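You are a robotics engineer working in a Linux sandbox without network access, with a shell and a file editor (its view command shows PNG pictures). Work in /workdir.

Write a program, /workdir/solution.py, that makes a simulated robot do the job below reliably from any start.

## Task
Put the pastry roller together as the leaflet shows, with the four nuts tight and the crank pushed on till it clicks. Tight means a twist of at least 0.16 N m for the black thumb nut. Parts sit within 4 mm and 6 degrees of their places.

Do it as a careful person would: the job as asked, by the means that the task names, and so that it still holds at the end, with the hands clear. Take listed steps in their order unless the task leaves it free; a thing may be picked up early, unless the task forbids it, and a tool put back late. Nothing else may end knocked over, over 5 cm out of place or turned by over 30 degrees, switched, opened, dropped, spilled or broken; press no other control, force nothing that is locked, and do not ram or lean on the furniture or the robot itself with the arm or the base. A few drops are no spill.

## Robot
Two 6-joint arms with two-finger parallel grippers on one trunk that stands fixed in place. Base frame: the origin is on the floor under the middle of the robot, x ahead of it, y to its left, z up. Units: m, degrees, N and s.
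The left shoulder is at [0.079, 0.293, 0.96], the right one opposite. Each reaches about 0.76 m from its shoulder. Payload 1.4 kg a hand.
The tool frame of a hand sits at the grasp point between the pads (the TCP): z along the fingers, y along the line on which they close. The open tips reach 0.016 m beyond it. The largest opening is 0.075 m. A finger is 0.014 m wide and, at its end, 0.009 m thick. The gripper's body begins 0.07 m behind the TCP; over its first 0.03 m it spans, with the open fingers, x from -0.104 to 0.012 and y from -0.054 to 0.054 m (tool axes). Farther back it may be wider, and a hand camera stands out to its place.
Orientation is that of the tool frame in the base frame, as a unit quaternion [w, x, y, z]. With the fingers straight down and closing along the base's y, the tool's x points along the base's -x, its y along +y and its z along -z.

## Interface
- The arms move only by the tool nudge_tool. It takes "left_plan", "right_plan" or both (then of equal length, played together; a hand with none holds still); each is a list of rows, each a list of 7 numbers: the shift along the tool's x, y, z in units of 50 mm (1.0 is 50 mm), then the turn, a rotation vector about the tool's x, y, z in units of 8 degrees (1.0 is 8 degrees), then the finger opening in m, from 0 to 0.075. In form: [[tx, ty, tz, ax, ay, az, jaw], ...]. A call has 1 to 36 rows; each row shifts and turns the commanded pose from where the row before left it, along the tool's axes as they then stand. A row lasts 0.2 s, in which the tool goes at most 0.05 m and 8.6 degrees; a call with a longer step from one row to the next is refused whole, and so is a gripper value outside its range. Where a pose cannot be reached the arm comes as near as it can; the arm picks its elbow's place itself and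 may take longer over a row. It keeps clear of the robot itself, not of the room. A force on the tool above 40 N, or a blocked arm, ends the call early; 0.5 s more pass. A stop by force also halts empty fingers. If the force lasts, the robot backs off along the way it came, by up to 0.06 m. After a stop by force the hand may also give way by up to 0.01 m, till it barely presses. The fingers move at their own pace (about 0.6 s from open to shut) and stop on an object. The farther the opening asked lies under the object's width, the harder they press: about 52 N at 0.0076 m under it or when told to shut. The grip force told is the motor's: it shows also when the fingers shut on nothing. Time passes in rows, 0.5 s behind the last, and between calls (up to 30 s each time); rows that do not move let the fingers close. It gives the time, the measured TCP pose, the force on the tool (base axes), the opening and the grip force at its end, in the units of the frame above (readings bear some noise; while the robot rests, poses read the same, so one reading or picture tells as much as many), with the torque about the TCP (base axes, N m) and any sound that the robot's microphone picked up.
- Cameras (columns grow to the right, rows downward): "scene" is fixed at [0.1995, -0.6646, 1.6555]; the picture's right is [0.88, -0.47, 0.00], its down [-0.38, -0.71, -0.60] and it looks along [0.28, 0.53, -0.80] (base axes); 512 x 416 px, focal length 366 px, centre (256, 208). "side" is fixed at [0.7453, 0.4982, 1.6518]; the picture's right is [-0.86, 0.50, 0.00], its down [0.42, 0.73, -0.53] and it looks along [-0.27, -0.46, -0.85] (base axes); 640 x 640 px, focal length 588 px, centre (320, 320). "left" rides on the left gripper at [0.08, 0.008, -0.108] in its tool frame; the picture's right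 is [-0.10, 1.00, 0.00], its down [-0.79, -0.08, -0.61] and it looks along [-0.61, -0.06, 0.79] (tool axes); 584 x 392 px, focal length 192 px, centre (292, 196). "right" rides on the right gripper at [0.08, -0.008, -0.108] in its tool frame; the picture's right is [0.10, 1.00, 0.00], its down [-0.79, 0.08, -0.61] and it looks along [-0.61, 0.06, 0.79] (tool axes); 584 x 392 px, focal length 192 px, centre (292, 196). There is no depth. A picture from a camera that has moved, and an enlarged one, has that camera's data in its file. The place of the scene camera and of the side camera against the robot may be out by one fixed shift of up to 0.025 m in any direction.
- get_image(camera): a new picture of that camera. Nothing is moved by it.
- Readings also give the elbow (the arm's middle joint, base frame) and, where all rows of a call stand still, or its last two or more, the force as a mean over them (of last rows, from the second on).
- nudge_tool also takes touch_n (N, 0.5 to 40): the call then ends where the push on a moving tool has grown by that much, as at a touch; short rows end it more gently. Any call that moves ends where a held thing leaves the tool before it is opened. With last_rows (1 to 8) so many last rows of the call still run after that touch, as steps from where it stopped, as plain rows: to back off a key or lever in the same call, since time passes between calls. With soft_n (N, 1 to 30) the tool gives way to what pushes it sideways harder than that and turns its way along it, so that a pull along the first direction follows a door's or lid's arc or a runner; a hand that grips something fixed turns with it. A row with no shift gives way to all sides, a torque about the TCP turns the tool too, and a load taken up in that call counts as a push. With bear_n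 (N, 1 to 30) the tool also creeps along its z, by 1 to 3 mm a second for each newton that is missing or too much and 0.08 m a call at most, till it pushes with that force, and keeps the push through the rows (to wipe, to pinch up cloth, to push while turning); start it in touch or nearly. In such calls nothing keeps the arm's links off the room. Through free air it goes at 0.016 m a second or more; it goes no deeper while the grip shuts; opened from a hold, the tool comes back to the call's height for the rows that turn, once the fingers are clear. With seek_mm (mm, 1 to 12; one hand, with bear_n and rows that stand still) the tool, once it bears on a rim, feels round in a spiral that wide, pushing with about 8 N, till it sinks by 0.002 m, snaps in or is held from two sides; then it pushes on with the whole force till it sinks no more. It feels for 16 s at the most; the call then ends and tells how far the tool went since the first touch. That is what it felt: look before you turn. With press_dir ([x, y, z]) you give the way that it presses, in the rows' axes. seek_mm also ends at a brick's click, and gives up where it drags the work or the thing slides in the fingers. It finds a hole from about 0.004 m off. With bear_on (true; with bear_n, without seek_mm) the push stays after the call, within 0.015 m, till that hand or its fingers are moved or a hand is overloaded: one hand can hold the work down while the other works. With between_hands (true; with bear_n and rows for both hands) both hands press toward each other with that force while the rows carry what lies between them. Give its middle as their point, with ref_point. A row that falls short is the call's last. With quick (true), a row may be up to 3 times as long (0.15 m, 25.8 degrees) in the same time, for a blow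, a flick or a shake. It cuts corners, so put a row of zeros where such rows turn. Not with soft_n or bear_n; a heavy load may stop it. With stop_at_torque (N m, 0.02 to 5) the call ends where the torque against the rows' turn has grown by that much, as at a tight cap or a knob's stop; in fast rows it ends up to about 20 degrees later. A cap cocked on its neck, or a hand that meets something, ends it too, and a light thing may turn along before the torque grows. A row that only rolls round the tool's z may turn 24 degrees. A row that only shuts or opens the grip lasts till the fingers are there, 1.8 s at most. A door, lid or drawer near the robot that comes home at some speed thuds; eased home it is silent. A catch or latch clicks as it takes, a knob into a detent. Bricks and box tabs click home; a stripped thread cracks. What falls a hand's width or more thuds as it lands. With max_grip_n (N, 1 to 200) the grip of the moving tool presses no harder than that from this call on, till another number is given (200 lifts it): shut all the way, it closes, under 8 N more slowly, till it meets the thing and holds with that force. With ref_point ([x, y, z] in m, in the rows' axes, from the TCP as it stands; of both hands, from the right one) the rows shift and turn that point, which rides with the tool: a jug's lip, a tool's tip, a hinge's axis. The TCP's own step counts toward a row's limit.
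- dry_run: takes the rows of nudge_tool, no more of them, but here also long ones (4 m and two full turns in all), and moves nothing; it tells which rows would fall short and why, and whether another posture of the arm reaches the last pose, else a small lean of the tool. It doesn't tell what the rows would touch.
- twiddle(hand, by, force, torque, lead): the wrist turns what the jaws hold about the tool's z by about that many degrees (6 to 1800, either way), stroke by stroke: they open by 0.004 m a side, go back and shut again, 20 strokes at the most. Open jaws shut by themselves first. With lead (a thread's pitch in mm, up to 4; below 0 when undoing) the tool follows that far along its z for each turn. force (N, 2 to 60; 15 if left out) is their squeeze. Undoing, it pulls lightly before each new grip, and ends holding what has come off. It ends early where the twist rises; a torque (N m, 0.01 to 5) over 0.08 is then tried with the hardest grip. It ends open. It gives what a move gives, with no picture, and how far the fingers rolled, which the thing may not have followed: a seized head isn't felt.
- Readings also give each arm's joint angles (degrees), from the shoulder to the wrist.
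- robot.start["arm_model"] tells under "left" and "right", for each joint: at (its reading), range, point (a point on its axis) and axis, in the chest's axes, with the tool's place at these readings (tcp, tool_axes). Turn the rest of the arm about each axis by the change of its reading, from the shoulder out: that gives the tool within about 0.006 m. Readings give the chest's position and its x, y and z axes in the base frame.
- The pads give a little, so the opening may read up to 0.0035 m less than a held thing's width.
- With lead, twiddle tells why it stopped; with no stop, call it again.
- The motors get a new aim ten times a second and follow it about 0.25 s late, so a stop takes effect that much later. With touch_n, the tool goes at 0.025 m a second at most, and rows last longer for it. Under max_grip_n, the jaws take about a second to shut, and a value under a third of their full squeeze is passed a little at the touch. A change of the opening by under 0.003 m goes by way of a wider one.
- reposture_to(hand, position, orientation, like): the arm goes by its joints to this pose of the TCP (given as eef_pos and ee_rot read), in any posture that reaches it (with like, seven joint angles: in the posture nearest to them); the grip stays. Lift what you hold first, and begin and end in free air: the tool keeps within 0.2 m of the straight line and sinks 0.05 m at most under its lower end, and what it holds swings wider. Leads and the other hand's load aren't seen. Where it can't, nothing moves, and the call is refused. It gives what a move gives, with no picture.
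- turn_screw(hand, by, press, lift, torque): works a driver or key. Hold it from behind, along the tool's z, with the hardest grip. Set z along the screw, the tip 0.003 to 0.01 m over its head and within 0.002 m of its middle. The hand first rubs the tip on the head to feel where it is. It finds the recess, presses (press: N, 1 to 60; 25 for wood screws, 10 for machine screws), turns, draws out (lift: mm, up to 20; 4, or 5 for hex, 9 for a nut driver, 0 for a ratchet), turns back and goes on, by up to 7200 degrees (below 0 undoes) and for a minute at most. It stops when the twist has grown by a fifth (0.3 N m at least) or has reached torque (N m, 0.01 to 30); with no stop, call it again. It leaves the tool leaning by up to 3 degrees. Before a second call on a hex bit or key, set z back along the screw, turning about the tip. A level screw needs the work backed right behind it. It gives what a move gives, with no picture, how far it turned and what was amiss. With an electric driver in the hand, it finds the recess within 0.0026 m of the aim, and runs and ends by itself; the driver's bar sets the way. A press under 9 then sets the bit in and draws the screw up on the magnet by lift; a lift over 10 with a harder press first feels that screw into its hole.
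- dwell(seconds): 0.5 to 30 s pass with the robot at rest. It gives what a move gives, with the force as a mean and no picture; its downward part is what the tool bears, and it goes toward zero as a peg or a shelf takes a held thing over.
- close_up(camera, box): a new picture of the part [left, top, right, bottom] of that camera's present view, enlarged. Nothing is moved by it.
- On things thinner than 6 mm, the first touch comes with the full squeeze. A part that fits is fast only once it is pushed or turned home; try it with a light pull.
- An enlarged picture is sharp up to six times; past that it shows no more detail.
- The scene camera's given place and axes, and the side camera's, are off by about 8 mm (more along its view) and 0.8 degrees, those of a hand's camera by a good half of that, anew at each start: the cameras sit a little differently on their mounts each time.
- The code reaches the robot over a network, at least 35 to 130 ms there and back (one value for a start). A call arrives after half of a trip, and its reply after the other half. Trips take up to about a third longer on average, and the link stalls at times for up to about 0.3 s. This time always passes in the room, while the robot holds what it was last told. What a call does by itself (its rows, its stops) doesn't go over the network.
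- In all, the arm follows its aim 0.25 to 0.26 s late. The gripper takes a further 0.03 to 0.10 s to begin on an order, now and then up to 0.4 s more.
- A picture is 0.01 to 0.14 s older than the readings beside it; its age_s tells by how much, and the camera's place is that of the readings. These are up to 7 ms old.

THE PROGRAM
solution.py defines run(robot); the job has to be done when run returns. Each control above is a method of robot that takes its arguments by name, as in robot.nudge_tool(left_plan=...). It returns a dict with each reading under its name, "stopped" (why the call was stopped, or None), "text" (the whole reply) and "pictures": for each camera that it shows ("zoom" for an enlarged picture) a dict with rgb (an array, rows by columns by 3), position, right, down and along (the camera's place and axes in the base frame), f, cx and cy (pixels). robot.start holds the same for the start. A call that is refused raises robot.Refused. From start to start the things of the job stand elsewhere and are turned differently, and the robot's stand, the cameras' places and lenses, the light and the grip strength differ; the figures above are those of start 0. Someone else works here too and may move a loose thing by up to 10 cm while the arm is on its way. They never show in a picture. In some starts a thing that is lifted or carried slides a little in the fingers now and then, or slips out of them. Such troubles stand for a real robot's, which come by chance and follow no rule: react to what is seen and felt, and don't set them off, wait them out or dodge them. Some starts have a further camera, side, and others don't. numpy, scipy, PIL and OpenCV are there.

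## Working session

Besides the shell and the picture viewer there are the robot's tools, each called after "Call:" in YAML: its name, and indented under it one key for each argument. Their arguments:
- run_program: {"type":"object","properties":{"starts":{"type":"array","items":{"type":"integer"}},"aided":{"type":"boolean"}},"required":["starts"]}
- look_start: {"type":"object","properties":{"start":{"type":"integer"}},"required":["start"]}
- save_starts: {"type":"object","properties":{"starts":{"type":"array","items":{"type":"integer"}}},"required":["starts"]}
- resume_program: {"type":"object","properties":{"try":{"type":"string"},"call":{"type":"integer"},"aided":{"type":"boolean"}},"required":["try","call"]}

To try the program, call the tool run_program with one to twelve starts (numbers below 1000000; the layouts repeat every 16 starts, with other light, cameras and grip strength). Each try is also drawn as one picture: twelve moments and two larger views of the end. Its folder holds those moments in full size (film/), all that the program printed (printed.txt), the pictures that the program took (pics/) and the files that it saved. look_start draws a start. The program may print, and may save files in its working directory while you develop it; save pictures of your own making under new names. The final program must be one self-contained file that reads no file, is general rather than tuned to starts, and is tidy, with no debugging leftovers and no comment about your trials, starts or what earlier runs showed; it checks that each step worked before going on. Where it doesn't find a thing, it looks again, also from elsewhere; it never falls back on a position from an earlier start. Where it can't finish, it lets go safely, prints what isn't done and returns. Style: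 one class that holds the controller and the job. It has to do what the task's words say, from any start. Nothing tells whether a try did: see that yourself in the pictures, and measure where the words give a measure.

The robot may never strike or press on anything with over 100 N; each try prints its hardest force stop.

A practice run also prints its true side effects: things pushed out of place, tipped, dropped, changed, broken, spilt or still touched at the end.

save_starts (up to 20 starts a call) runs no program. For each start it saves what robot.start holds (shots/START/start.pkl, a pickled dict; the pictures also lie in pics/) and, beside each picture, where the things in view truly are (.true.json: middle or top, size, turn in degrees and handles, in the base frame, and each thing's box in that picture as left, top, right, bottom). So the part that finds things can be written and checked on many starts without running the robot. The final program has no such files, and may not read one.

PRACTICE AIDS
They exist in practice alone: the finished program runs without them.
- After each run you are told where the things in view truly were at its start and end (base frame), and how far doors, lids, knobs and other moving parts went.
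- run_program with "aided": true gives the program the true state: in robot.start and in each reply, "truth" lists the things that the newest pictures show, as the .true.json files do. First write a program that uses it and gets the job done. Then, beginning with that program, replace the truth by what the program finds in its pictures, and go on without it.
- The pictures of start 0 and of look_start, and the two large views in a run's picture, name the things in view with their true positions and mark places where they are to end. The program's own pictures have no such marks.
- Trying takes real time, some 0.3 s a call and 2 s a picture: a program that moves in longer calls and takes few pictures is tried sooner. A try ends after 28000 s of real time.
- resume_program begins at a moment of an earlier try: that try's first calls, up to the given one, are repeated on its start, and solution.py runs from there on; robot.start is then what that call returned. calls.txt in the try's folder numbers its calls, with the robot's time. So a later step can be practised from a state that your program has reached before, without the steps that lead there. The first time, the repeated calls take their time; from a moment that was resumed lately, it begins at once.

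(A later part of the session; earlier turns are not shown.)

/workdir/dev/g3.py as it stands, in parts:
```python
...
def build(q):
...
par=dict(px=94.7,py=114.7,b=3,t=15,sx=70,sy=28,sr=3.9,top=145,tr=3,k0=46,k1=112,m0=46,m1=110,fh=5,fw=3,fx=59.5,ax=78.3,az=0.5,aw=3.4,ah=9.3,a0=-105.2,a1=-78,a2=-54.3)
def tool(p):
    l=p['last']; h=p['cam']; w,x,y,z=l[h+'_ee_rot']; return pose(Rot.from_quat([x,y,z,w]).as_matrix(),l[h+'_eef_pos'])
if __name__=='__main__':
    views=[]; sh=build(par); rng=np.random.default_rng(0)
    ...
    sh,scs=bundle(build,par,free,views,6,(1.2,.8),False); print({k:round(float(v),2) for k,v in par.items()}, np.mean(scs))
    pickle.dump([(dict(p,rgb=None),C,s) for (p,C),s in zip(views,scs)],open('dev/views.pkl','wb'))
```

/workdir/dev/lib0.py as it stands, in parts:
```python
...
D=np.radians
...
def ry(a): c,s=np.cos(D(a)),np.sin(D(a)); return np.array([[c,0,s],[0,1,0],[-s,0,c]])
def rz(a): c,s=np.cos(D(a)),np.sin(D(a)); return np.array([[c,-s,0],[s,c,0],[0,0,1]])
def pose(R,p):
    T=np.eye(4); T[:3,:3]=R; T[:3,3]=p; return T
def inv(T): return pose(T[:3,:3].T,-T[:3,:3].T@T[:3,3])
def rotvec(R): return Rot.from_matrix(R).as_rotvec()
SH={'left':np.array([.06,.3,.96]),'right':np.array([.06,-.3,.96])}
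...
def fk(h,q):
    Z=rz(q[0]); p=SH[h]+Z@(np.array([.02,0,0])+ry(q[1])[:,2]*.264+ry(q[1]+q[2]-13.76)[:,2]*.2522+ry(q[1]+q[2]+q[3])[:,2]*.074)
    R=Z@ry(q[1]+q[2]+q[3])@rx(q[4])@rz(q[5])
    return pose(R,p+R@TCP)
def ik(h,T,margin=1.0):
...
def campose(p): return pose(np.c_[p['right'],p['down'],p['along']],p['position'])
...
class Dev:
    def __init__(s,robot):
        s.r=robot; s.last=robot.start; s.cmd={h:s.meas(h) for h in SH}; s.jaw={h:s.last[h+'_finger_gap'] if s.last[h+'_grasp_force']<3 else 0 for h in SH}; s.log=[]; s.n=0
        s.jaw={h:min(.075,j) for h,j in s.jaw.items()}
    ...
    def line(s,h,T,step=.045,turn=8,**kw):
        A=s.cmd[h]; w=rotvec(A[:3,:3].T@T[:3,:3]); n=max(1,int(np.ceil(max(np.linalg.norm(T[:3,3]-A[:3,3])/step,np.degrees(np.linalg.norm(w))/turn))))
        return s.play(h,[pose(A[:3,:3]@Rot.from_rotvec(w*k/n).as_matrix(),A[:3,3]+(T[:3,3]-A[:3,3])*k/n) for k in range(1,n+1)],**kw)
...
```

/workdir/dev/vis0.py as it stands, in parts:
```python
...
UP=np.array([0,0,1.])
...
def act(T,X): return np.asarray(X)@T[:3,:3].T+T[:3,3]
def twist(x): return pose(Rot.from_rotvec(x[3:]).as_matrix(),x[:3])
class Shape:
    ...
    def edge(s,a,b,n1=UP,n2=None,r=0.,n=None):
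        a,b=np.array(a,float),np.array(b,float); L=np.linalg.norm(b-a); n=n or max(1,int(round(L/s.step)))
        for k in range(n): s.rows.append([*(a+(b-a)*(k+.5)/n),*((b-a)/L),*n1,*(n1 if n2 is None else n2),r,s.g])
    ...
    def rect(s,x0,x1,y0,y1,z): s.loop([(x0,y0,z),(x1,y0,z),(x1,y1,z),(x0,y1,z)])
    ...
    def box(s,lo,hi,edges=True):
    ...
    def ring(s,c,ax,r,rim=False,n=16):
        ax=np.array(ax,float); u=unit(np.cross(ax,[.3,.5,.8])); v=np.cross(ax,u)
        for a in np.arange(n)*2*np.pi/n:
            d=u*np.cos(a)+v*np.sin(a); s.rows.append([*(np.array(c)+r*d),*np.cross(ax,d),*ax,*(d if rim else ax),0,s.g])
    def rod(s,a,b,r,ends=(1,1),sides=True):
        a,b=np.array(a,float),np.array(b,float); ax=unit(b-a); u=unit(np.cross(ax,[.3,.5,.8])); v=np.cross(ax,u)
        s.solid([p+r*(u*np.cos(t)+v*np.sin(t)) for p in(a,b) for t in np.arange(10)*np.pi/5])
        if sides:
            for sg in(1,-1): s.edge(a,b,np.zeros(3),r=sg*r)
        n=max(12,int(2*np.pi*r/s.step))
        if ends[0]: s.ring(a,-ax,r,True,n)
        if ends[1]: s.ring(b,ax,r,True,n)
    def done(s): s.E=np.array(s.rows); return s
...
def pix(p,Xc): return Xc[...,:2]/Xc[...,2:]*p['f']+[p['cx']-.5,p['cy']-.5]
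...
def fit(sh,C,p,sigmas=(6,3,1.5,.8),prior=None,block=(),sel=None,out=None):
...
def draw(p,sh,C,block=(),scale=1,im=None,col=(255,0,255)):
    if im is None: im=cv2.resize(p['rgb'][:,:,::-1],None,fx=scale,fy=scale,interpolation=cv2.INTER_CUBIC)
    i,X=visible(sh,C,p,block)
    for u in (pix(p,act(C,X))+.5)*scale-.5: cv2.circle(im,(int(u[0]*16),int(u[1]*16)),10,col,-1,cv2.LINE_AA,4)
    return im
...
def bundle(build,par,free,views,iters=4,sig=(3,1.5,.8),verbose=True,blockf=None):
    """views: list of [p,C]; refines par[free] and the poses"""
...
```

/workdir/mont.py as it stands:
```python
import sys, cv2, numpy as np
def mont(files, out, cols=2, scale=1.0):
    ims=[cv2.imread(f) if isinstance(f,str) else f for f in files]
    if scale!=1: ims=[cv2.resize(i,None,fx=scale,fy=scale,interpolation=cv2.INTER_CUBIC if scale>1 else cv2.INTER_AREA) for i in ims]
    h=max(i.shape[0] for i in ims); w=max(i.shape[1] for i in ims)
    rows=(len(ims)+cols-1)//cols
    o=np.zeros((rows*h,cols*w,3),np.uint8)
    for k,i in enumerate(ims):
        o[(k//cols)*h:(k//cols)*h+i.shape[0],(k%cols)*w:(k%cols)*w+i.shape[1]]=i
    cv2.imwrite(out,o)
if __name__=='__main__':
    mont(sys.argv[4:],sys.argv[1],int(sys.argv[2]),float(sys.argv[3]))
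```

View /workdir/v/a.png

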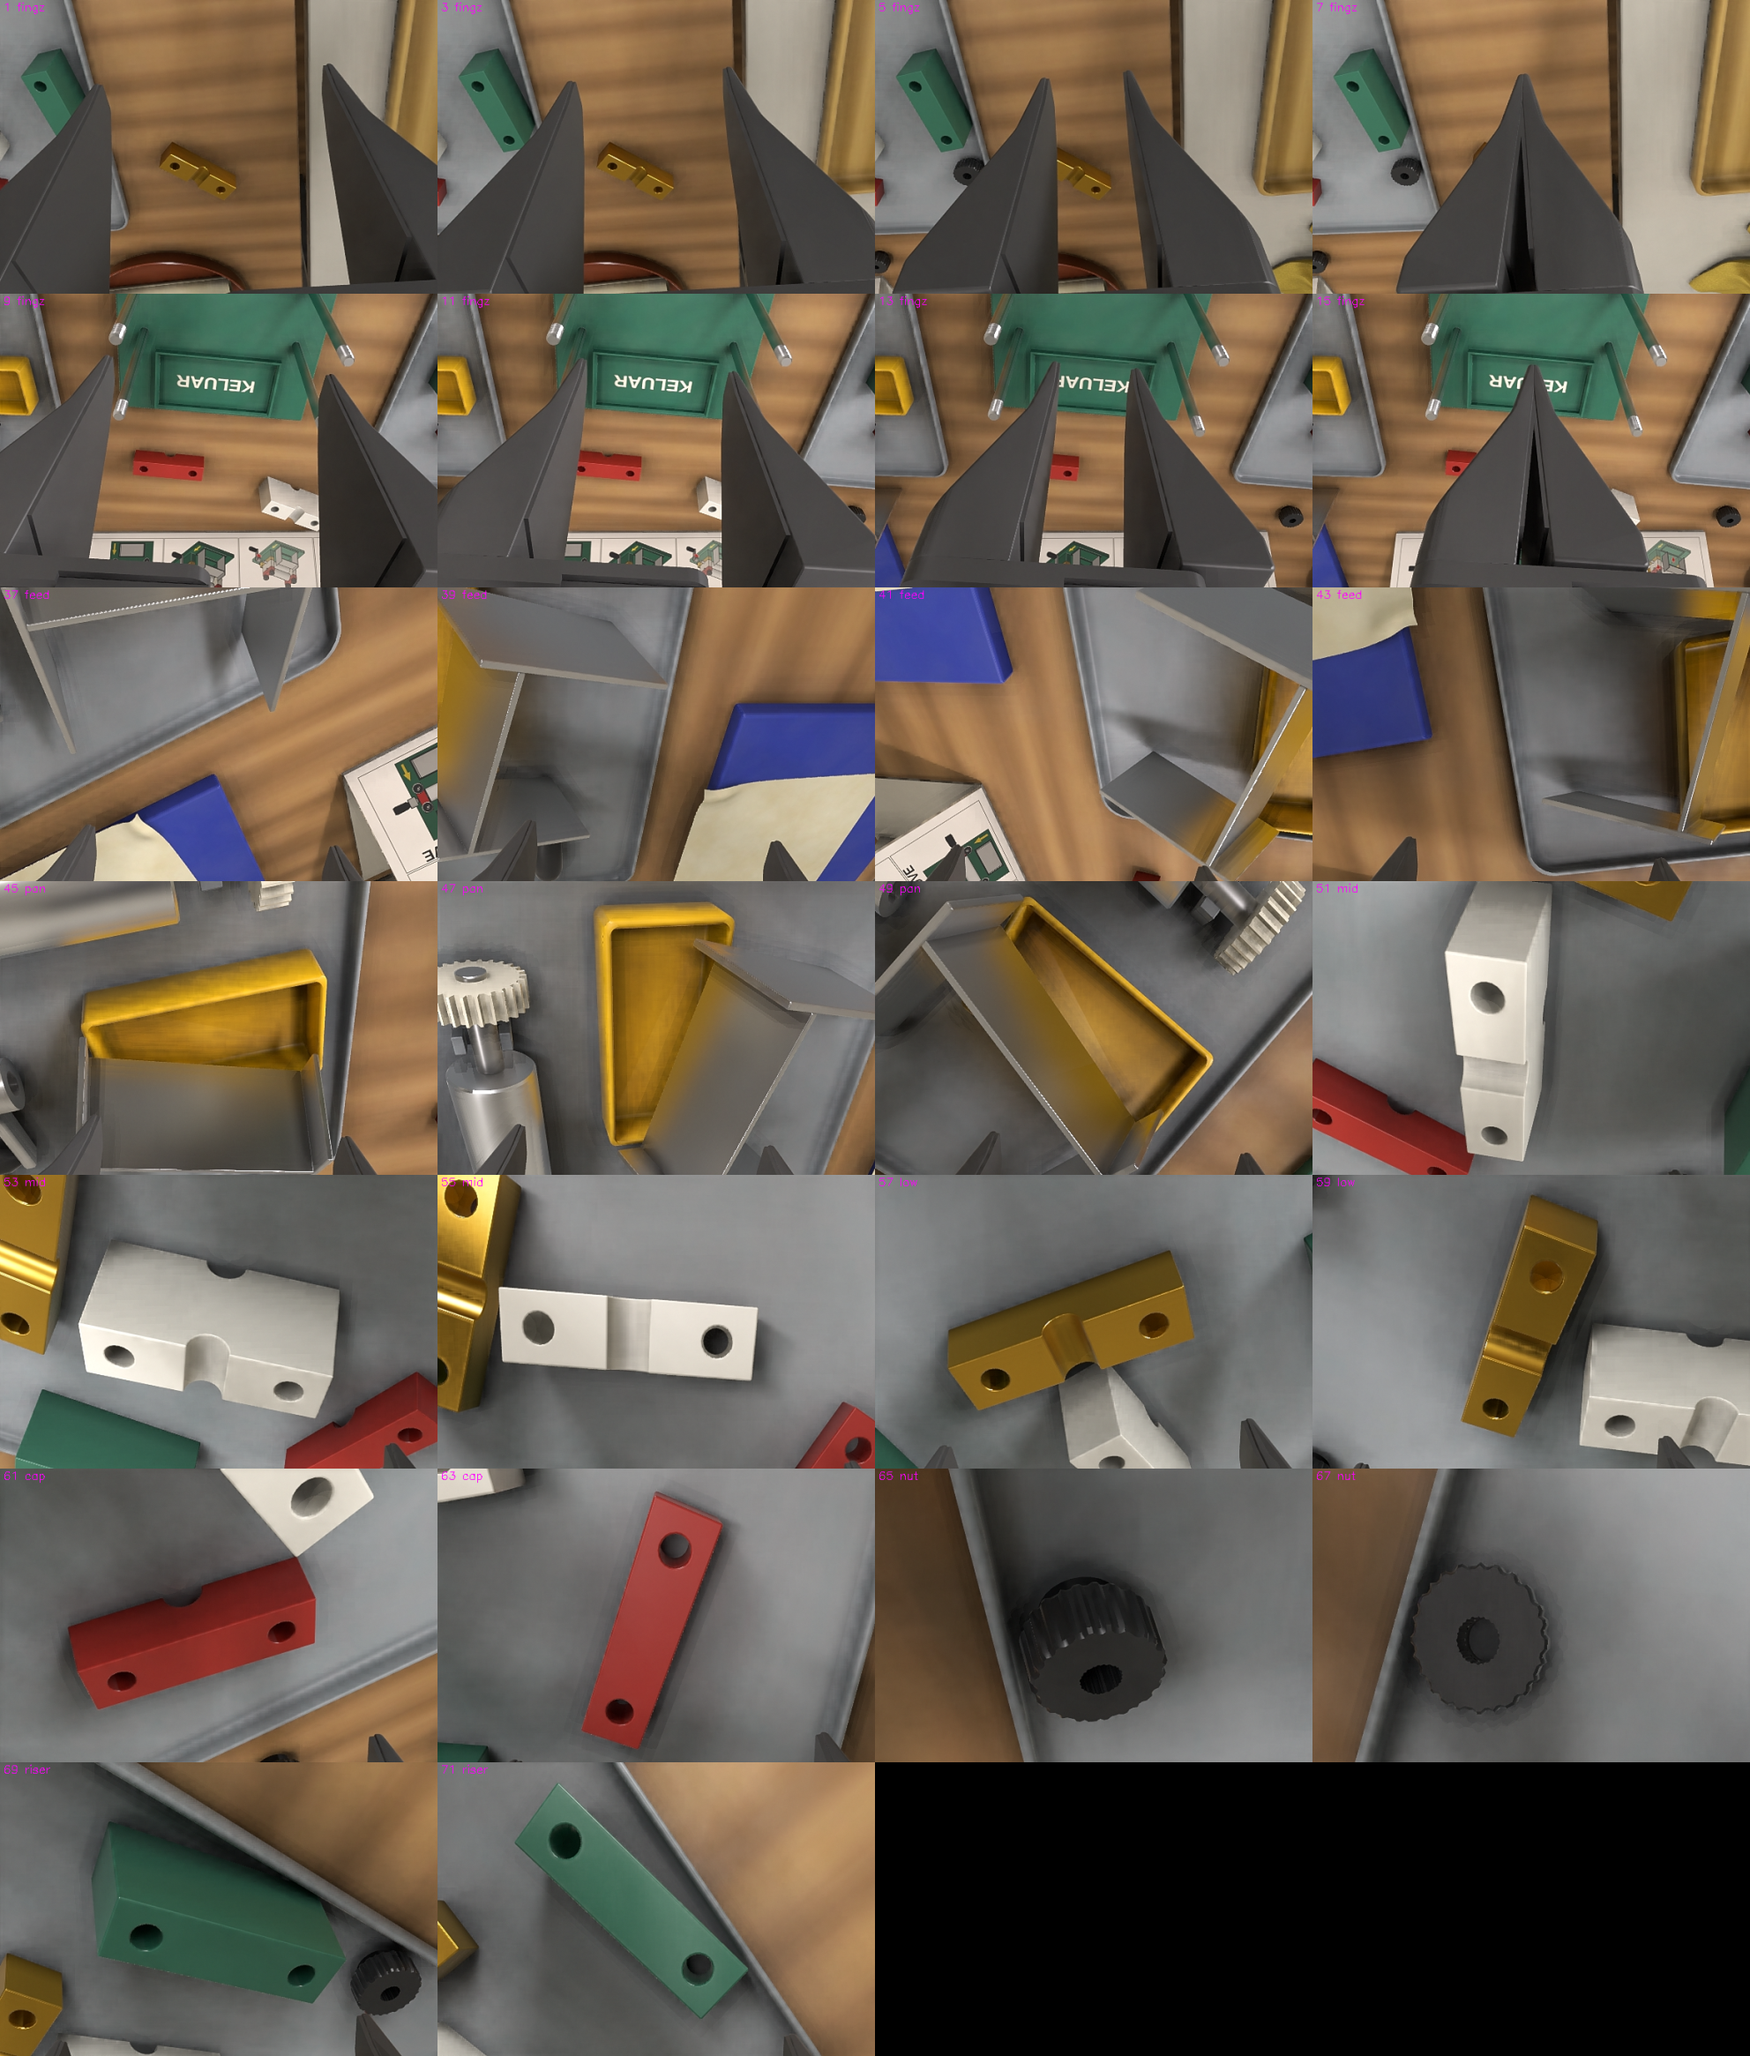

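```bash
cd /workdir; cat > dev/f1.py <<'EOF'
import sys; sys.path[:0]=['dev','.']
from g3 import *
L=pickle.load(open('runs/005_start3/log.pkl','rb'))
ims=[]
for k in (1,5,7,13):
    p=L[k]; im=(255*(p['rgb'][:,:,::-1]/255.)**.7).astype(np.uint8); im=cv2.resize(im,None,fx=1.6,fy=1.6,interpolation=cv2.INTER_CUBIC)
    for x in range(0,584,50): cv2.line(im,(int(x*1.6),0),(int(x*1.6),700),(0,255,255),1); cv2.putText(im,str(x),(int(x*1.6)+2,12),0,.4,(255,0,0))
    for y in range(0,392,50): cv2.line(im,(0,int(y*1.6)),(1000,int(y*1.6)),(0,255,255),1); cv2.putText(im,str(y),(2,int(y*1.6)+12),0,.4,(255,0,0))
    ims.append(im); print(p['f'],p['cx'],p['cy'],p['last'][p['cam']+'_finger_gap'],(inv(tool(p))@campose(p)).round(4))
mont(ims,'v/a.png',2)
EOF
python3 dev/f1.py
```

```text
560.8 292.0 163.9 0.0749 [[-0.0978 -0.7881 -0.6079  0.08  ]
 [ 0.9952 -0.0782 -0.0586  0.0083]
 [-0.0014 -0.6106  0.7919 -0.1071]
 [ 0.      0.      0.      1.    ]]
560.8 292.0 163.9 0.0248 [[-0.0982 -0.788  -0.6079  0.0801]
 [ 0.9952 -0.0785 -0.0588  0.0084]
 [-0.0015 -0.6106  0.7918 -0.1071]
 [ 0.      0.      0.      1.    ]]
560.8 292.0 163.9 0.0 [[-0.0983 -0.788  -0.6079  0.0801]
 [ 0.9951 -0.0786 -0.0589  0.0083]
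 [-0.0015 -0.6106  0.7918 -0.1071]
 [ 0.      0.      0.      1.    ]]
560.8 292.0 163.9 0.0247 [[ 0.0965 -0.7882 -0.6078  0.0798]
 [ 0.9954  0.0756  0.0601 -0.0079]
 [-0.0014 -0.6108  0.7918 -0.1089]
 [ 0.      0.      0.      1.    ]]
```

View /workdir/v/a.png

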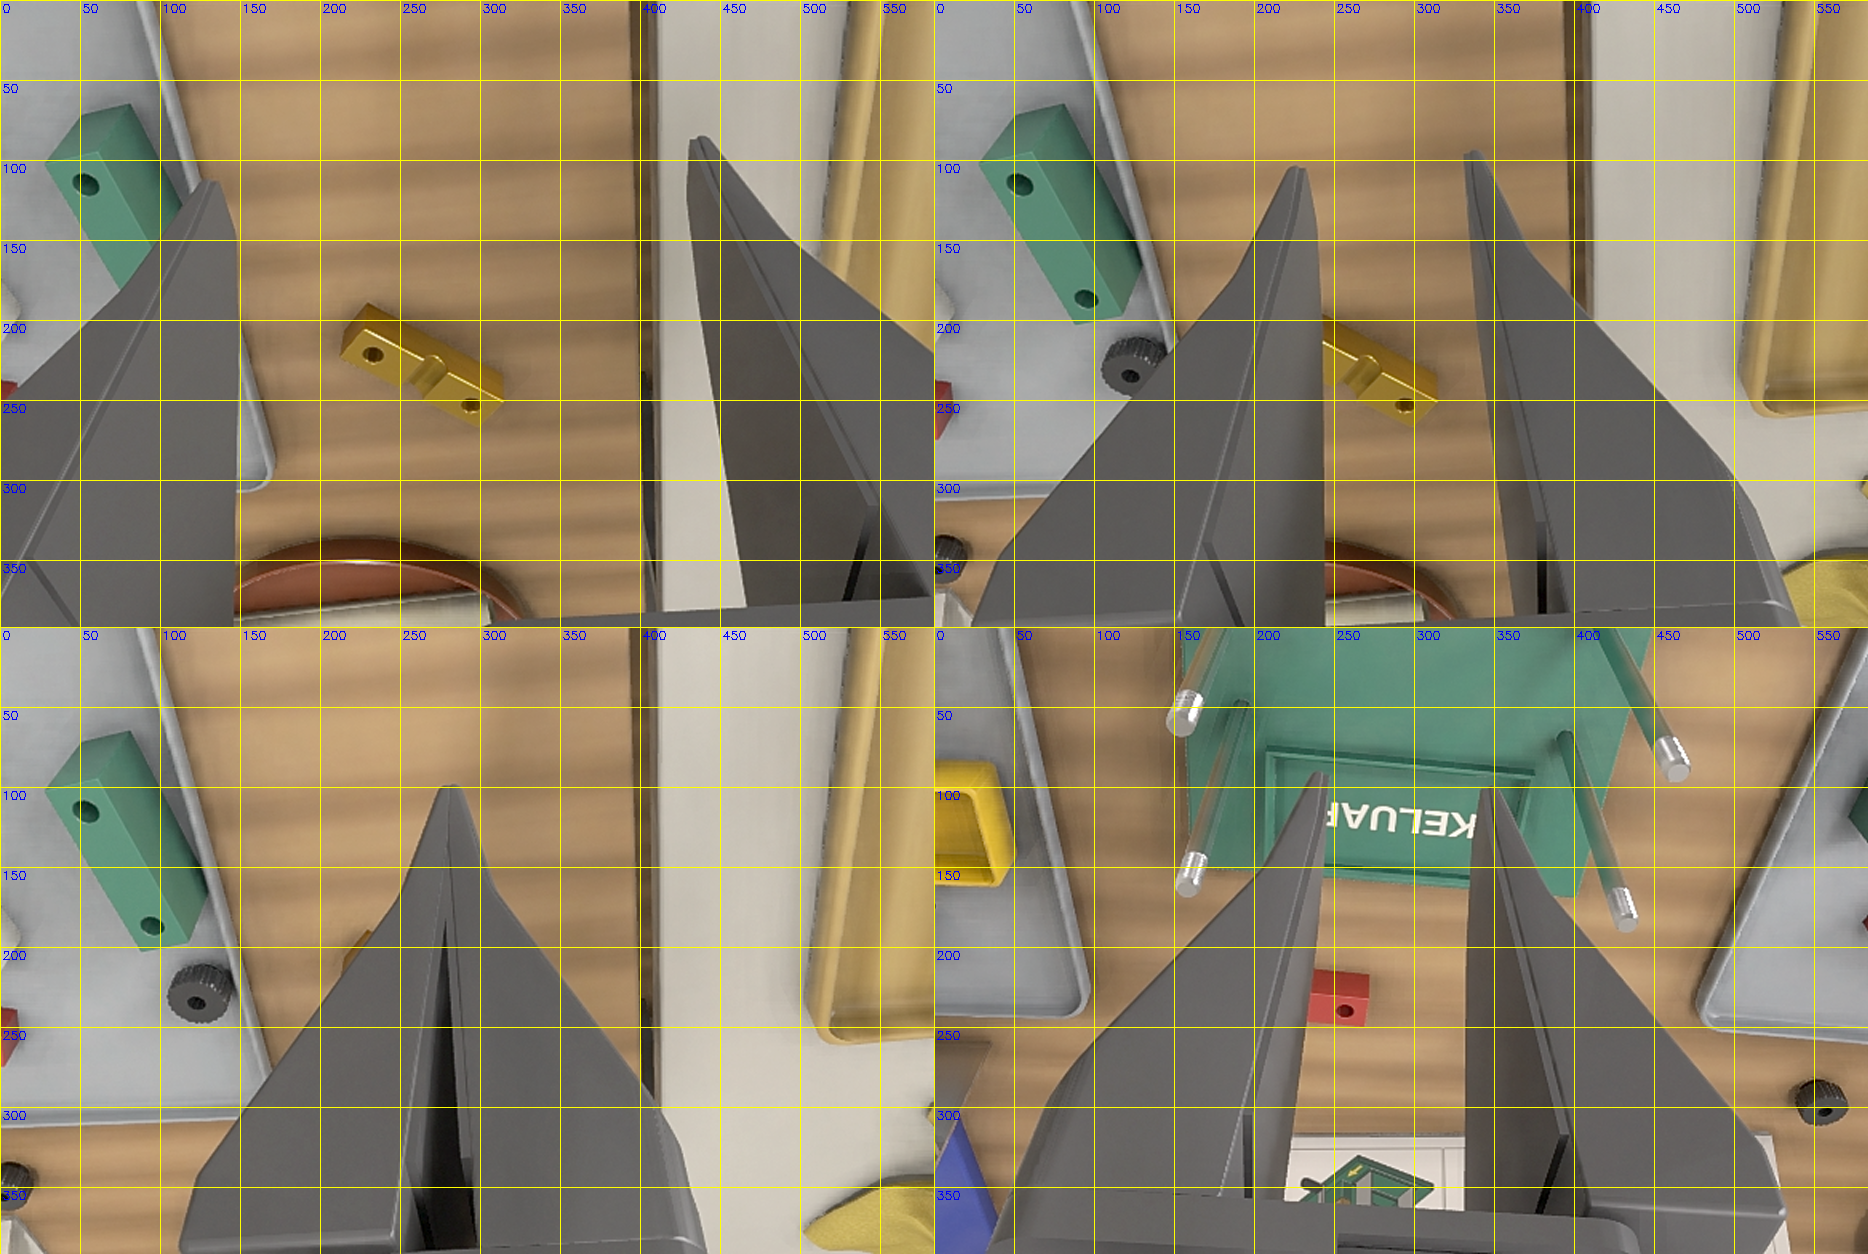

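```bash
cd /workdir; cat > dev/f2.py <<'EOF'
import sys; sys.path[:0]=['dev','.']
from g3 import *
from scipy.ndimage import map_coordinates
L=pickle.load(open('runs/005_start3/log.pkl','rb'))
np.set_printoptions(suppress=True,linewidth=200,precision=1)
for ks in((1,3,5,7),(9,11,13,15)):
  print()
  M=inv(tool(L[ks[0]]))@campose(L[ks[0]]); c=M[:3,3]
  for z in [.02,.018,.016,.014,.012,.008,.004,0,-.004,-.008,-.015,-.025,-.035,-.045,-.055,-.06]:
    # plane through the camera and the line x=.007,z
    obs={k:[] for k in range(4)}
    for k in ks:
        p=L[k]; g=p['last'][p['cam']+'_finger_gap']; ys=np.arange(-.075,.075,.00005)
        u=pix(p,act(inv(M),np.c_[ys*0+.007,ys,ys*0+z])); ok=(u[:,0]>1)&(u[:,0]<582)&(u[:,1]<390); ys=ys[ok]; u=u[ok]
        im=cv2.GaussianBlur(p['rgb'].astype(np.float32),(0,0),.7)
        v=np.stack([map_coordinates(im[...,j],u.T[::-1],order=1) for j in range(3)],1)
        m=(v.max(1)<95)&(v.max(1)-v.min(1)<16)
        m=cv2.morphologyEx(m.astype(np.uint8)[None],cv2.MORPH_CLOSE,np.ones((1,25),np.uint8))[0]>0
        e=np.flatnonzero(np.diff(np.r_[0,m,0])); runs=[(a,b-1) for a,b in zip(e[::2],e[1::2]) if b-a>15]
        for s in(-1,1):
            r=[r for r in runs if ys[r[0]]-.006<s*(g/2+.002)<ys[r[1]]+.006]
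            if not r: continue
            a,b=max(r,key=lambda r:r[1]-r[0]); o,i=(a,b) if s<0 else (b,a)
            if 0<o<len(ys)-1: obs[s+1].append((s*g/2,ys[o]))
            if g>.01: obs[s+2].append((s*g/2,ys[i]))
    out=[]
    for k in range(4):
        o=np.array(obs[k])
        if len(o)<2: out.append(np.full(4,np.nan)); continue
        a,b=np.polyfit(o[:,0],o[:,1],1); P=c+(np.array([.007,b,z])-c)/a; out.append(np.r_[P,np.abs(np.polyval([a,b],o[:,0])-o[:,1]).max()]*1e3)
    print(z,*out)
EOF
python3 dev/f2.py
```

```text
0.02 [nan nan nan nan] [nan nan nan nan] [nan nan nan nan] [nan nan nan nan]
0.018 [nan nan nan nan] [nan nan nan nan] [nan nan nan nan] [nan nan nan nan]
0.016 [nan nan nan nan] [nan nan nan nan] [nan nan nan nan] [nan nan nan nan]
0.014 [16.4 -0.7 -1.7  2. ] [16.   1.1 -1.   1.3] [9.5 0.7 9.8 0.6] [ 4.7 -0.6 17.7  0.1]
0.012 [14.  -1.8  0.5  1.4] [ 4.3 -2.1 16.4  0. ] [9.3 1.2 8.2 0.5] [ 4.1 -0.9 16.7  0.1]
0.008 [10.3 -3.5  2.8  0.4] [ 1.7 -2.1 16.4  0. ] [9.2 1.9 4.5 0.4] [ 1.5 -0.8 16.6  0.1]
0.004 [ 9.5 -4.4  0.1  0.5] [-1.1 -2.2 16.3  0.1] [9.2 2.5 0.6 0.4] [-1.3 -0.8 16.6  0.2]
0 [ 9.2 -5.2 -3.2  0.4] [-4.5 -2.3 16.8  0. ] [ 9.2  3.2 -3.2  0.5] [-4.3 -0.7 16.5  0.2]
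-0.004 [ 9.  -6.  -6.8  0.5] [-6.5 -2.2 15.   0. ] [ 9.1  3.8 -7.   0.5] [-6.7 -0.7 15.3  0.1]
-0.008 [  9.1  -6.8 -10.8   0.4] [-8.1 -2.1 12.5  0. ] [  9.    4.6 -10.7   0.5] [-9.  -0.6 13.7  0.1]
-0.015 [  9.5  -8.3 -18.2   0.4] [-12.1  -2.2   9.1   0. ] [  9.4   6.2 -18.    0.5] [-13.1  -0.5  10.3   0. ]
-0.025 [  3.5 -18.  -21.1   6.8] [-22.4  -3.5   8.1   0.2] [  8.8  10.4 -27.    0.7] [-18.1  -0.6   3.2   0.1]
-0.035 [ 10.2 -16.2 -38.2   0.6] [-26.   -3.1  -2.4   0. ] [  9.9  14.1 -37.9   0.5] [-33.6   2.    5.1   0.3]
-0.045 [  9.5 -20.6 -47.2   0.4] [-33.2  -3.5 -10.8   0.1] [ 10.3  18.  -47.8   0.5] [-32.9   0.6 -11.1   0.1]
-0.055 [ 12.7 -22.5 -59.1   0. ] [-38.8  -3.  -22.3   0.1] [ 11.7  20.6 -58.3   0. ] [-41.1   0.6 -20.6   0.5]
-0.06 [ 12.4 -22.7 -63.5   0. ] [-44.   -3.7 -27.1   0. ] [ 11.4  20.7 -62.9   0. ] [-45.7   0.6 -26.    0.8]

0.02 [nan nan nan nan] [nan nan nan nan] [nan nan nan nan] [nan nan nan nan]
0.018 [nan nan nan nan] [nan nan nan nan] [nan nan nan nan] [nan nan nan nan]
0.016 [nan nan nan nan] [nan nan nan nan] [nan nan nan nan] [nan nan nan nan]
0.014 [ 6.2 -1.9 15.4  0.6] [ 4.9  0.  17.5  0.4] [ 5.7  2.4 16.2  0.7] [ 6.3  0.7 15.2  0.1]
0.012 [ 6.5 -2.5 12.8  0.9] [ 2.1  0.1 20.2  0.1] [ 6.3  2.7 13.2  0.8] [ 3.5  0.5 17.8  0.1]
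0.008 [ 6.  -3.1  9.6  0.5] [-0.5  0.2 20.   0.1] [6.4 3.4 9.  0.8] [ 0.9  0.5 17.8  0.1]
0.004 [ 5.4 -3.9  6.5  0.6] [-0.8 -0.2 16.2  0.6] [6.3 4.1 5.1 0.7] [-2.3  0.7 18.4  0.1]
0 [ 5.7 -4.5  1.9  0.8] [-5.5 -0.9 18.7  1. ] [6.2 4.7 1.2 0.8] [-5.1  0.7 18.1  0.1]
-0.004 [ 5.9 -5.3 -2.4  0.7] [-6.5 -0.8 15.5  1.4] [ 6.2  5.4 -2.9  0.7] [-9.7  1.3 20.   0.1]
-0.008 [ 6.  -5.9 -6.6  0.6] [-14.3  -2.6  21.5   1.7] [ 6.3  6.  -7.1  0.7] [-11.    1.   17.    0.1]
-0.015 [ 16.1  -6.6 -26.7   2.3] [-14.3  -1.9  12.4   2.5] [  8.    7.3 -16.3   0.5] [-16.    1.9  14.7   0.1]
-0.025 [  7.4 -11.7 -25.5   0.5] [-20.5  -2.8   6.6   3.4] [  7.2  11.7 -25.2   0.5] [-20.2   1.6   6.3   0. ]
-0.035 [  9.4 -15.5 -37.4   0.5] [-27.5  -4.1  -0.    4.2] [  7.3  15.9 -35.3   0.5] [-26.3   1.8  -1.3   0. ]
-0.045 [  8.7 -19.8 -46.5   0.4] [-34.2  -4.7  -8.9   4.3] [ 14.6  16.8 -51.7   0.4] [-34.9   2.3  -8.3   0. ]
-0.055 [  9.8 -21.8 -57.1   0. ] [-41.3  -1.5 -19.3   0.1] [ 12.5  20.6 -59.1   0. ] [-41.7   2.3 -19.    0. ]
-0.06 [  9.  -22.2 -61.4   0. ] [-46.3  -1.9 -24.2   0. ] [-91.3  67.6   6.    5.8] [-46.3   2.6 -24.2   0. ]
```

```bash
cd /workdir; cat > dev/g6.py <<'EOF'
import sys,json; sys.path[:0]=['dev','.']
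from g3 import *
import g3
from scipy.optimize import least_squares
V=pickle.load(open('dev/views.pkl','rb'))
def model(h,q,M,x):
    W=pose(np.eye(3),SH[h])@twist(np.r_[x[12:15]/1e3,D(x[15:18])])@pose(np.eye(3),-SH[h])
    return W@fk(h,q+x[:6])@M@twist(np.r_[x[6:9]/1e3,D(x[9:12])])
TH={}
for h in SH:
    dat=[(ik(h,tool(p),-9),inv(tool(p))@campose(p),p['B']@inv(C)) for p,C,s in V if p['st']==3 and p['cam']==h and s>.53]
    def res(x):
        es=[inv(model(h,q,M,x))@Tc for q,M,Tc in dat]
        return np.r_[np.ravel([np.r_[e[:3,3]*1e3,np.degrees(rotvec(e[:3,:3]))*4] for e in es]),x[:6]/3,x[6:9]/4,x[9:12]/.5,x[12:15]/5,x[15:18]/2]
    TH[h]=least_squares(res,np.zeros(18),loss='soft_l1').x
def cam(p): return model(p['cam'],ik(p['cam'],tool(p),-9),inv(tool(p))@campose(p),TH[p['cam']])
def ld(run,n):
    p={k:np.array(v) if isinstance(v,list) else v for k,v in json.load(open(f'runs/{run}/pics/{n}.json')).items()}; p['rgb']=cv2.imread(f'runs/{run}/pics/{n}.png')[:,:,::-1].copy(); return p
L=pickle.load(open('runs/005_start3/log.pkl','rb'))
def mm(q): return {k:v/1e3 for k,v in q.items()}
def block(q,H):
    q=mm(q); s=Shape(.002); s.box([-q['w'],-q['l'],0],[q['w'],q['l'],H+q['dh']])
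    for b in(1,-1): s.ring([0,b*q['hy'],H+q['dh']],UP,q['hr'],n=16)
    if 'g' in q:
        for b in(1,-1): s.edge([-q['w'],b*q['g'],H+q['dh']],[q['w'],b*q['g'],H+q['dh']])
    return s.done()
def roller(q):
    q=mm(q); s=Shape(.003); X=lambda x:[x,0,0]
    s.rod(X(-q['b']),X(q['b']),q['r']); s.rod(X(q['b']),X(q['e']),q['s'],(0,1)); s.rod(X(-q['g0']),X(-q['b']),q['s'],(0,0)); s.rod(X(-q['g1']),X(-q['g0']),q['gr']); s.rod(X(-q['g2']),X(-q['g1']),q['s'],(1,0),False)
    return s.done()
def crank(q):
    q=mm(q); s=Shape(.002)   # x along the hub axis, mouth at x=0, arm along +y
    s.rod([0,0,0],[q['hl'],0,0],q['hr']); s.ring([0,0,0],[-1,0,0],q['br'],n=16)
    s.box([q['a0'],q['hr'],-q['aw']],[q['a1'],q['al'],q['aw']])
    s.rod([q['g0'],q['gy'],0],[q['g1'],q['gy'],0],q['gr'],(0,0)); s.rod([q['g1'],q['gy'],0],[q['g2'],q['gy'],0],q['er'],(0,1),False)
    return s.done()
def nut(q):
    q=mm(q); s=Shape(.002); s.rod([0,0,q['c']],[0,0,q['h']],q['r']); s.rod([0,0,0],[0,0,q['c']],q['cr'],(1,0)); s.ring([0,0,q['h']],UP,q['hr'],n=16); return s.done()
def feed(q):
    q=mm(q); s=Shape(.003)
    s.box([-q['l'],-q['w'],0],[-q['l']+q['t'],q['w'],q['h']]); s.box([q['l']-q['t'],-q['w'],0],[q['l'],q['w'],q['h']]); s.box([-q['l']+q['t'],-q['w'],q['d']-q['dt']],[q['l']-q['t'],q['w'],q['d']]); return s.done()
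def pan(q):
    q=mm(q); s=Shape(.003); s.box([-q['l'],-q['w'],0],[q['l'],q['w'],q['h']]); s.rect(-q['l']+q['t'],q['l']-q['t'],-q['w']+q['t'],q['w']-q['t'],q['h']); return s.done()
PR=np.diag(1/np.array([.002]*3+[.005]*3)**2)
def go(name,build,par,free,pics,T,sig=(14,8,4,2)):
    sh=build(par); vs=[]
    for p in pics:
        C=inv(p['T'] if 'T' in p else cam(p))@T; C,sc=fit(sh,C,p,sig,prior=PR*30); vs.append([p,C,PR])
    sh,sc=bundle(build,par,free,vs,5,(4,2),False); sh,sc=bundle(build,par,free,vs,5,(1.5,1),False)
    print(name,np.round(sc,2),{k:round(float(v),1) for k,v in par.items()})
    return [draw(v[0],sh,v[1]) for v in vs]
if __name__=='__main__':
    tag=lambda t:[p for p in L if p['tag']==t]; ims=[]
    q=lambda **k:dict(w=11,l=40,dh=0,hy=28,hr=5,**k)
    go('mid',lambda q:block(q,.04),q(g=6.5),['w','l','dh','hr','g'],tag('mid'),pose(rz(99),[.414,.167,.744]))
    go('low',lambda q:block(q,.02),q(g=6.5),['w','l','dh','hr','g'],tag('low'),pose(rz(174),[.349,.167,.744]))
    go('cap',lambda q:block(q,.02),q(),['w','l','dh','hr'],tag('cap'),pose(rz(160),[.493,.12,.744]))
    go('riser',lambda q:block(q,.04),q(),['w','l','dh','hr'],tag('riser'),pose(rz(96),[.397,.264,.744]))
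    ims+=go('nut',nut,dict(r=13.8,h=18,c=4,cr=10,hr=4),['c','cr','hr','h'],tag('nut'),pose(rz(0),[.266,.201,.744]))
    sp=[ld('002_start3',f'0{k:02}_zoom') for k in range(6,12)]; B=pose(rz(-93),[.352,-.164,.74]); bs=g3.build(g3.par)
    C,sc=fit(bs,inv(campose(sp[0]))@B,sp[0],(20,14,8),sel=[0,3]); C,sc=fit(bs,C,sp[0],(5,3,1.5,1)); print('scene',sc)
    for p in sp: p['T']=B@inv(C)
    r=dict(b=55,r=19.5,e=103,s=6,g0=84,g1=94,gr=21.5,g2=97)
    ims+=go('long',roller,dict(r),list(r),tag('roll')+[sp[4]],pose(rz(-90),[.286,-.464,.767]))[::3]
    ims+=go('short',roller,dict(r,e=85),list(r),tag('roll')+[sp[4]],pose(rz(-90),[.361,-.464,.767]))[1:3]
    c=dict(hl=22,hr=13,br=6.3,a0=15,a1=21,aw=7,al=62,g0=30,g1=58,g2=66,gy=54,gr=10.5,er=7)
    ims+=go('crank',crank,c,list(c),tag('crank')[:4]+[sp[3]],pose(rz(-90),[.436,-.513,.757]),(30,20,14,8,4))
    f=dict(l=54,w=27,h=94,t=2.5,d=80,dt=2.5)
    ims+=go('feed',feed,f,['t','d','dt','w'],[sp[2],sp[1]],pose(rz(2)@ry(2),[.5525,-.425,.742]))[:1]
    mont(ims,'v/a.png',4,.8)
EOF
python3 dev/g6.py
```

```text
mid [0.71 0.79 0.89] {'w': 10.9, 'l': 40.0, 'dh': -0.2, 'hy': 28.0, 'hr': 4.9, 'g': 6.7}
low [0.83 0.84] {'w': 10.9, 'l': 39.9, 'dh': -0.8, 'hy': 28.0, 'hr': 4.9, 'g': 6.6}
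cap [0.85 0.87] {'w': 10.9, 'l': 39.9, 'dh': -0.7, 'hy': 28.0, 'hr': 4.9}
riser [0.62 0.83] {'w': 10.7, 'l': 39.8, 'dh': -0.6, 'hy': 28.0, 'hr': 4.9}
nut [0.58 0.64] {'r': 13.8, 'h': 18.6, 'c': 4.4, 'cr': 9.2, 'hr': 4.5}
scene 0.7524001741408906
long [0.69 0.75 0.76 0.7 ] {'b': 56.1, 'r': 19.4, 'e': 99.9, 's': 6.1, 'g0': 83.7, 'g1': 94.7, 'gr': 20.4, 'g2': 96.7}
short [0.74 0.54 0.71 0.68] {'b': 56.0, 'r': 19.4, 'e': 82.2, 's': 6.1, 'g0': 83.8, 'g1': 94.9, 'gr': 20.5, 'g2': 96.8}
crank [0.24 0.25 0.23 0.13 0.27] {'hl': 22.0, 'hr': 13.7, 'br': 6.0, 'a0': 15.2, 'a1': 22.4, 'aw': 6.2, 'al': 63.5, 'g0': 31.5, 'g1': 58.4, 'g2': 65.9, 'gy': 55.0, 'gr': 9.5, 'er': 6.4}
feed [0.62 0.65] {'l': 54.0, 'w': 28.1, 'h': 94.0, 't': 0.1, 'd': 78.9, 'dt': 0.3}
```

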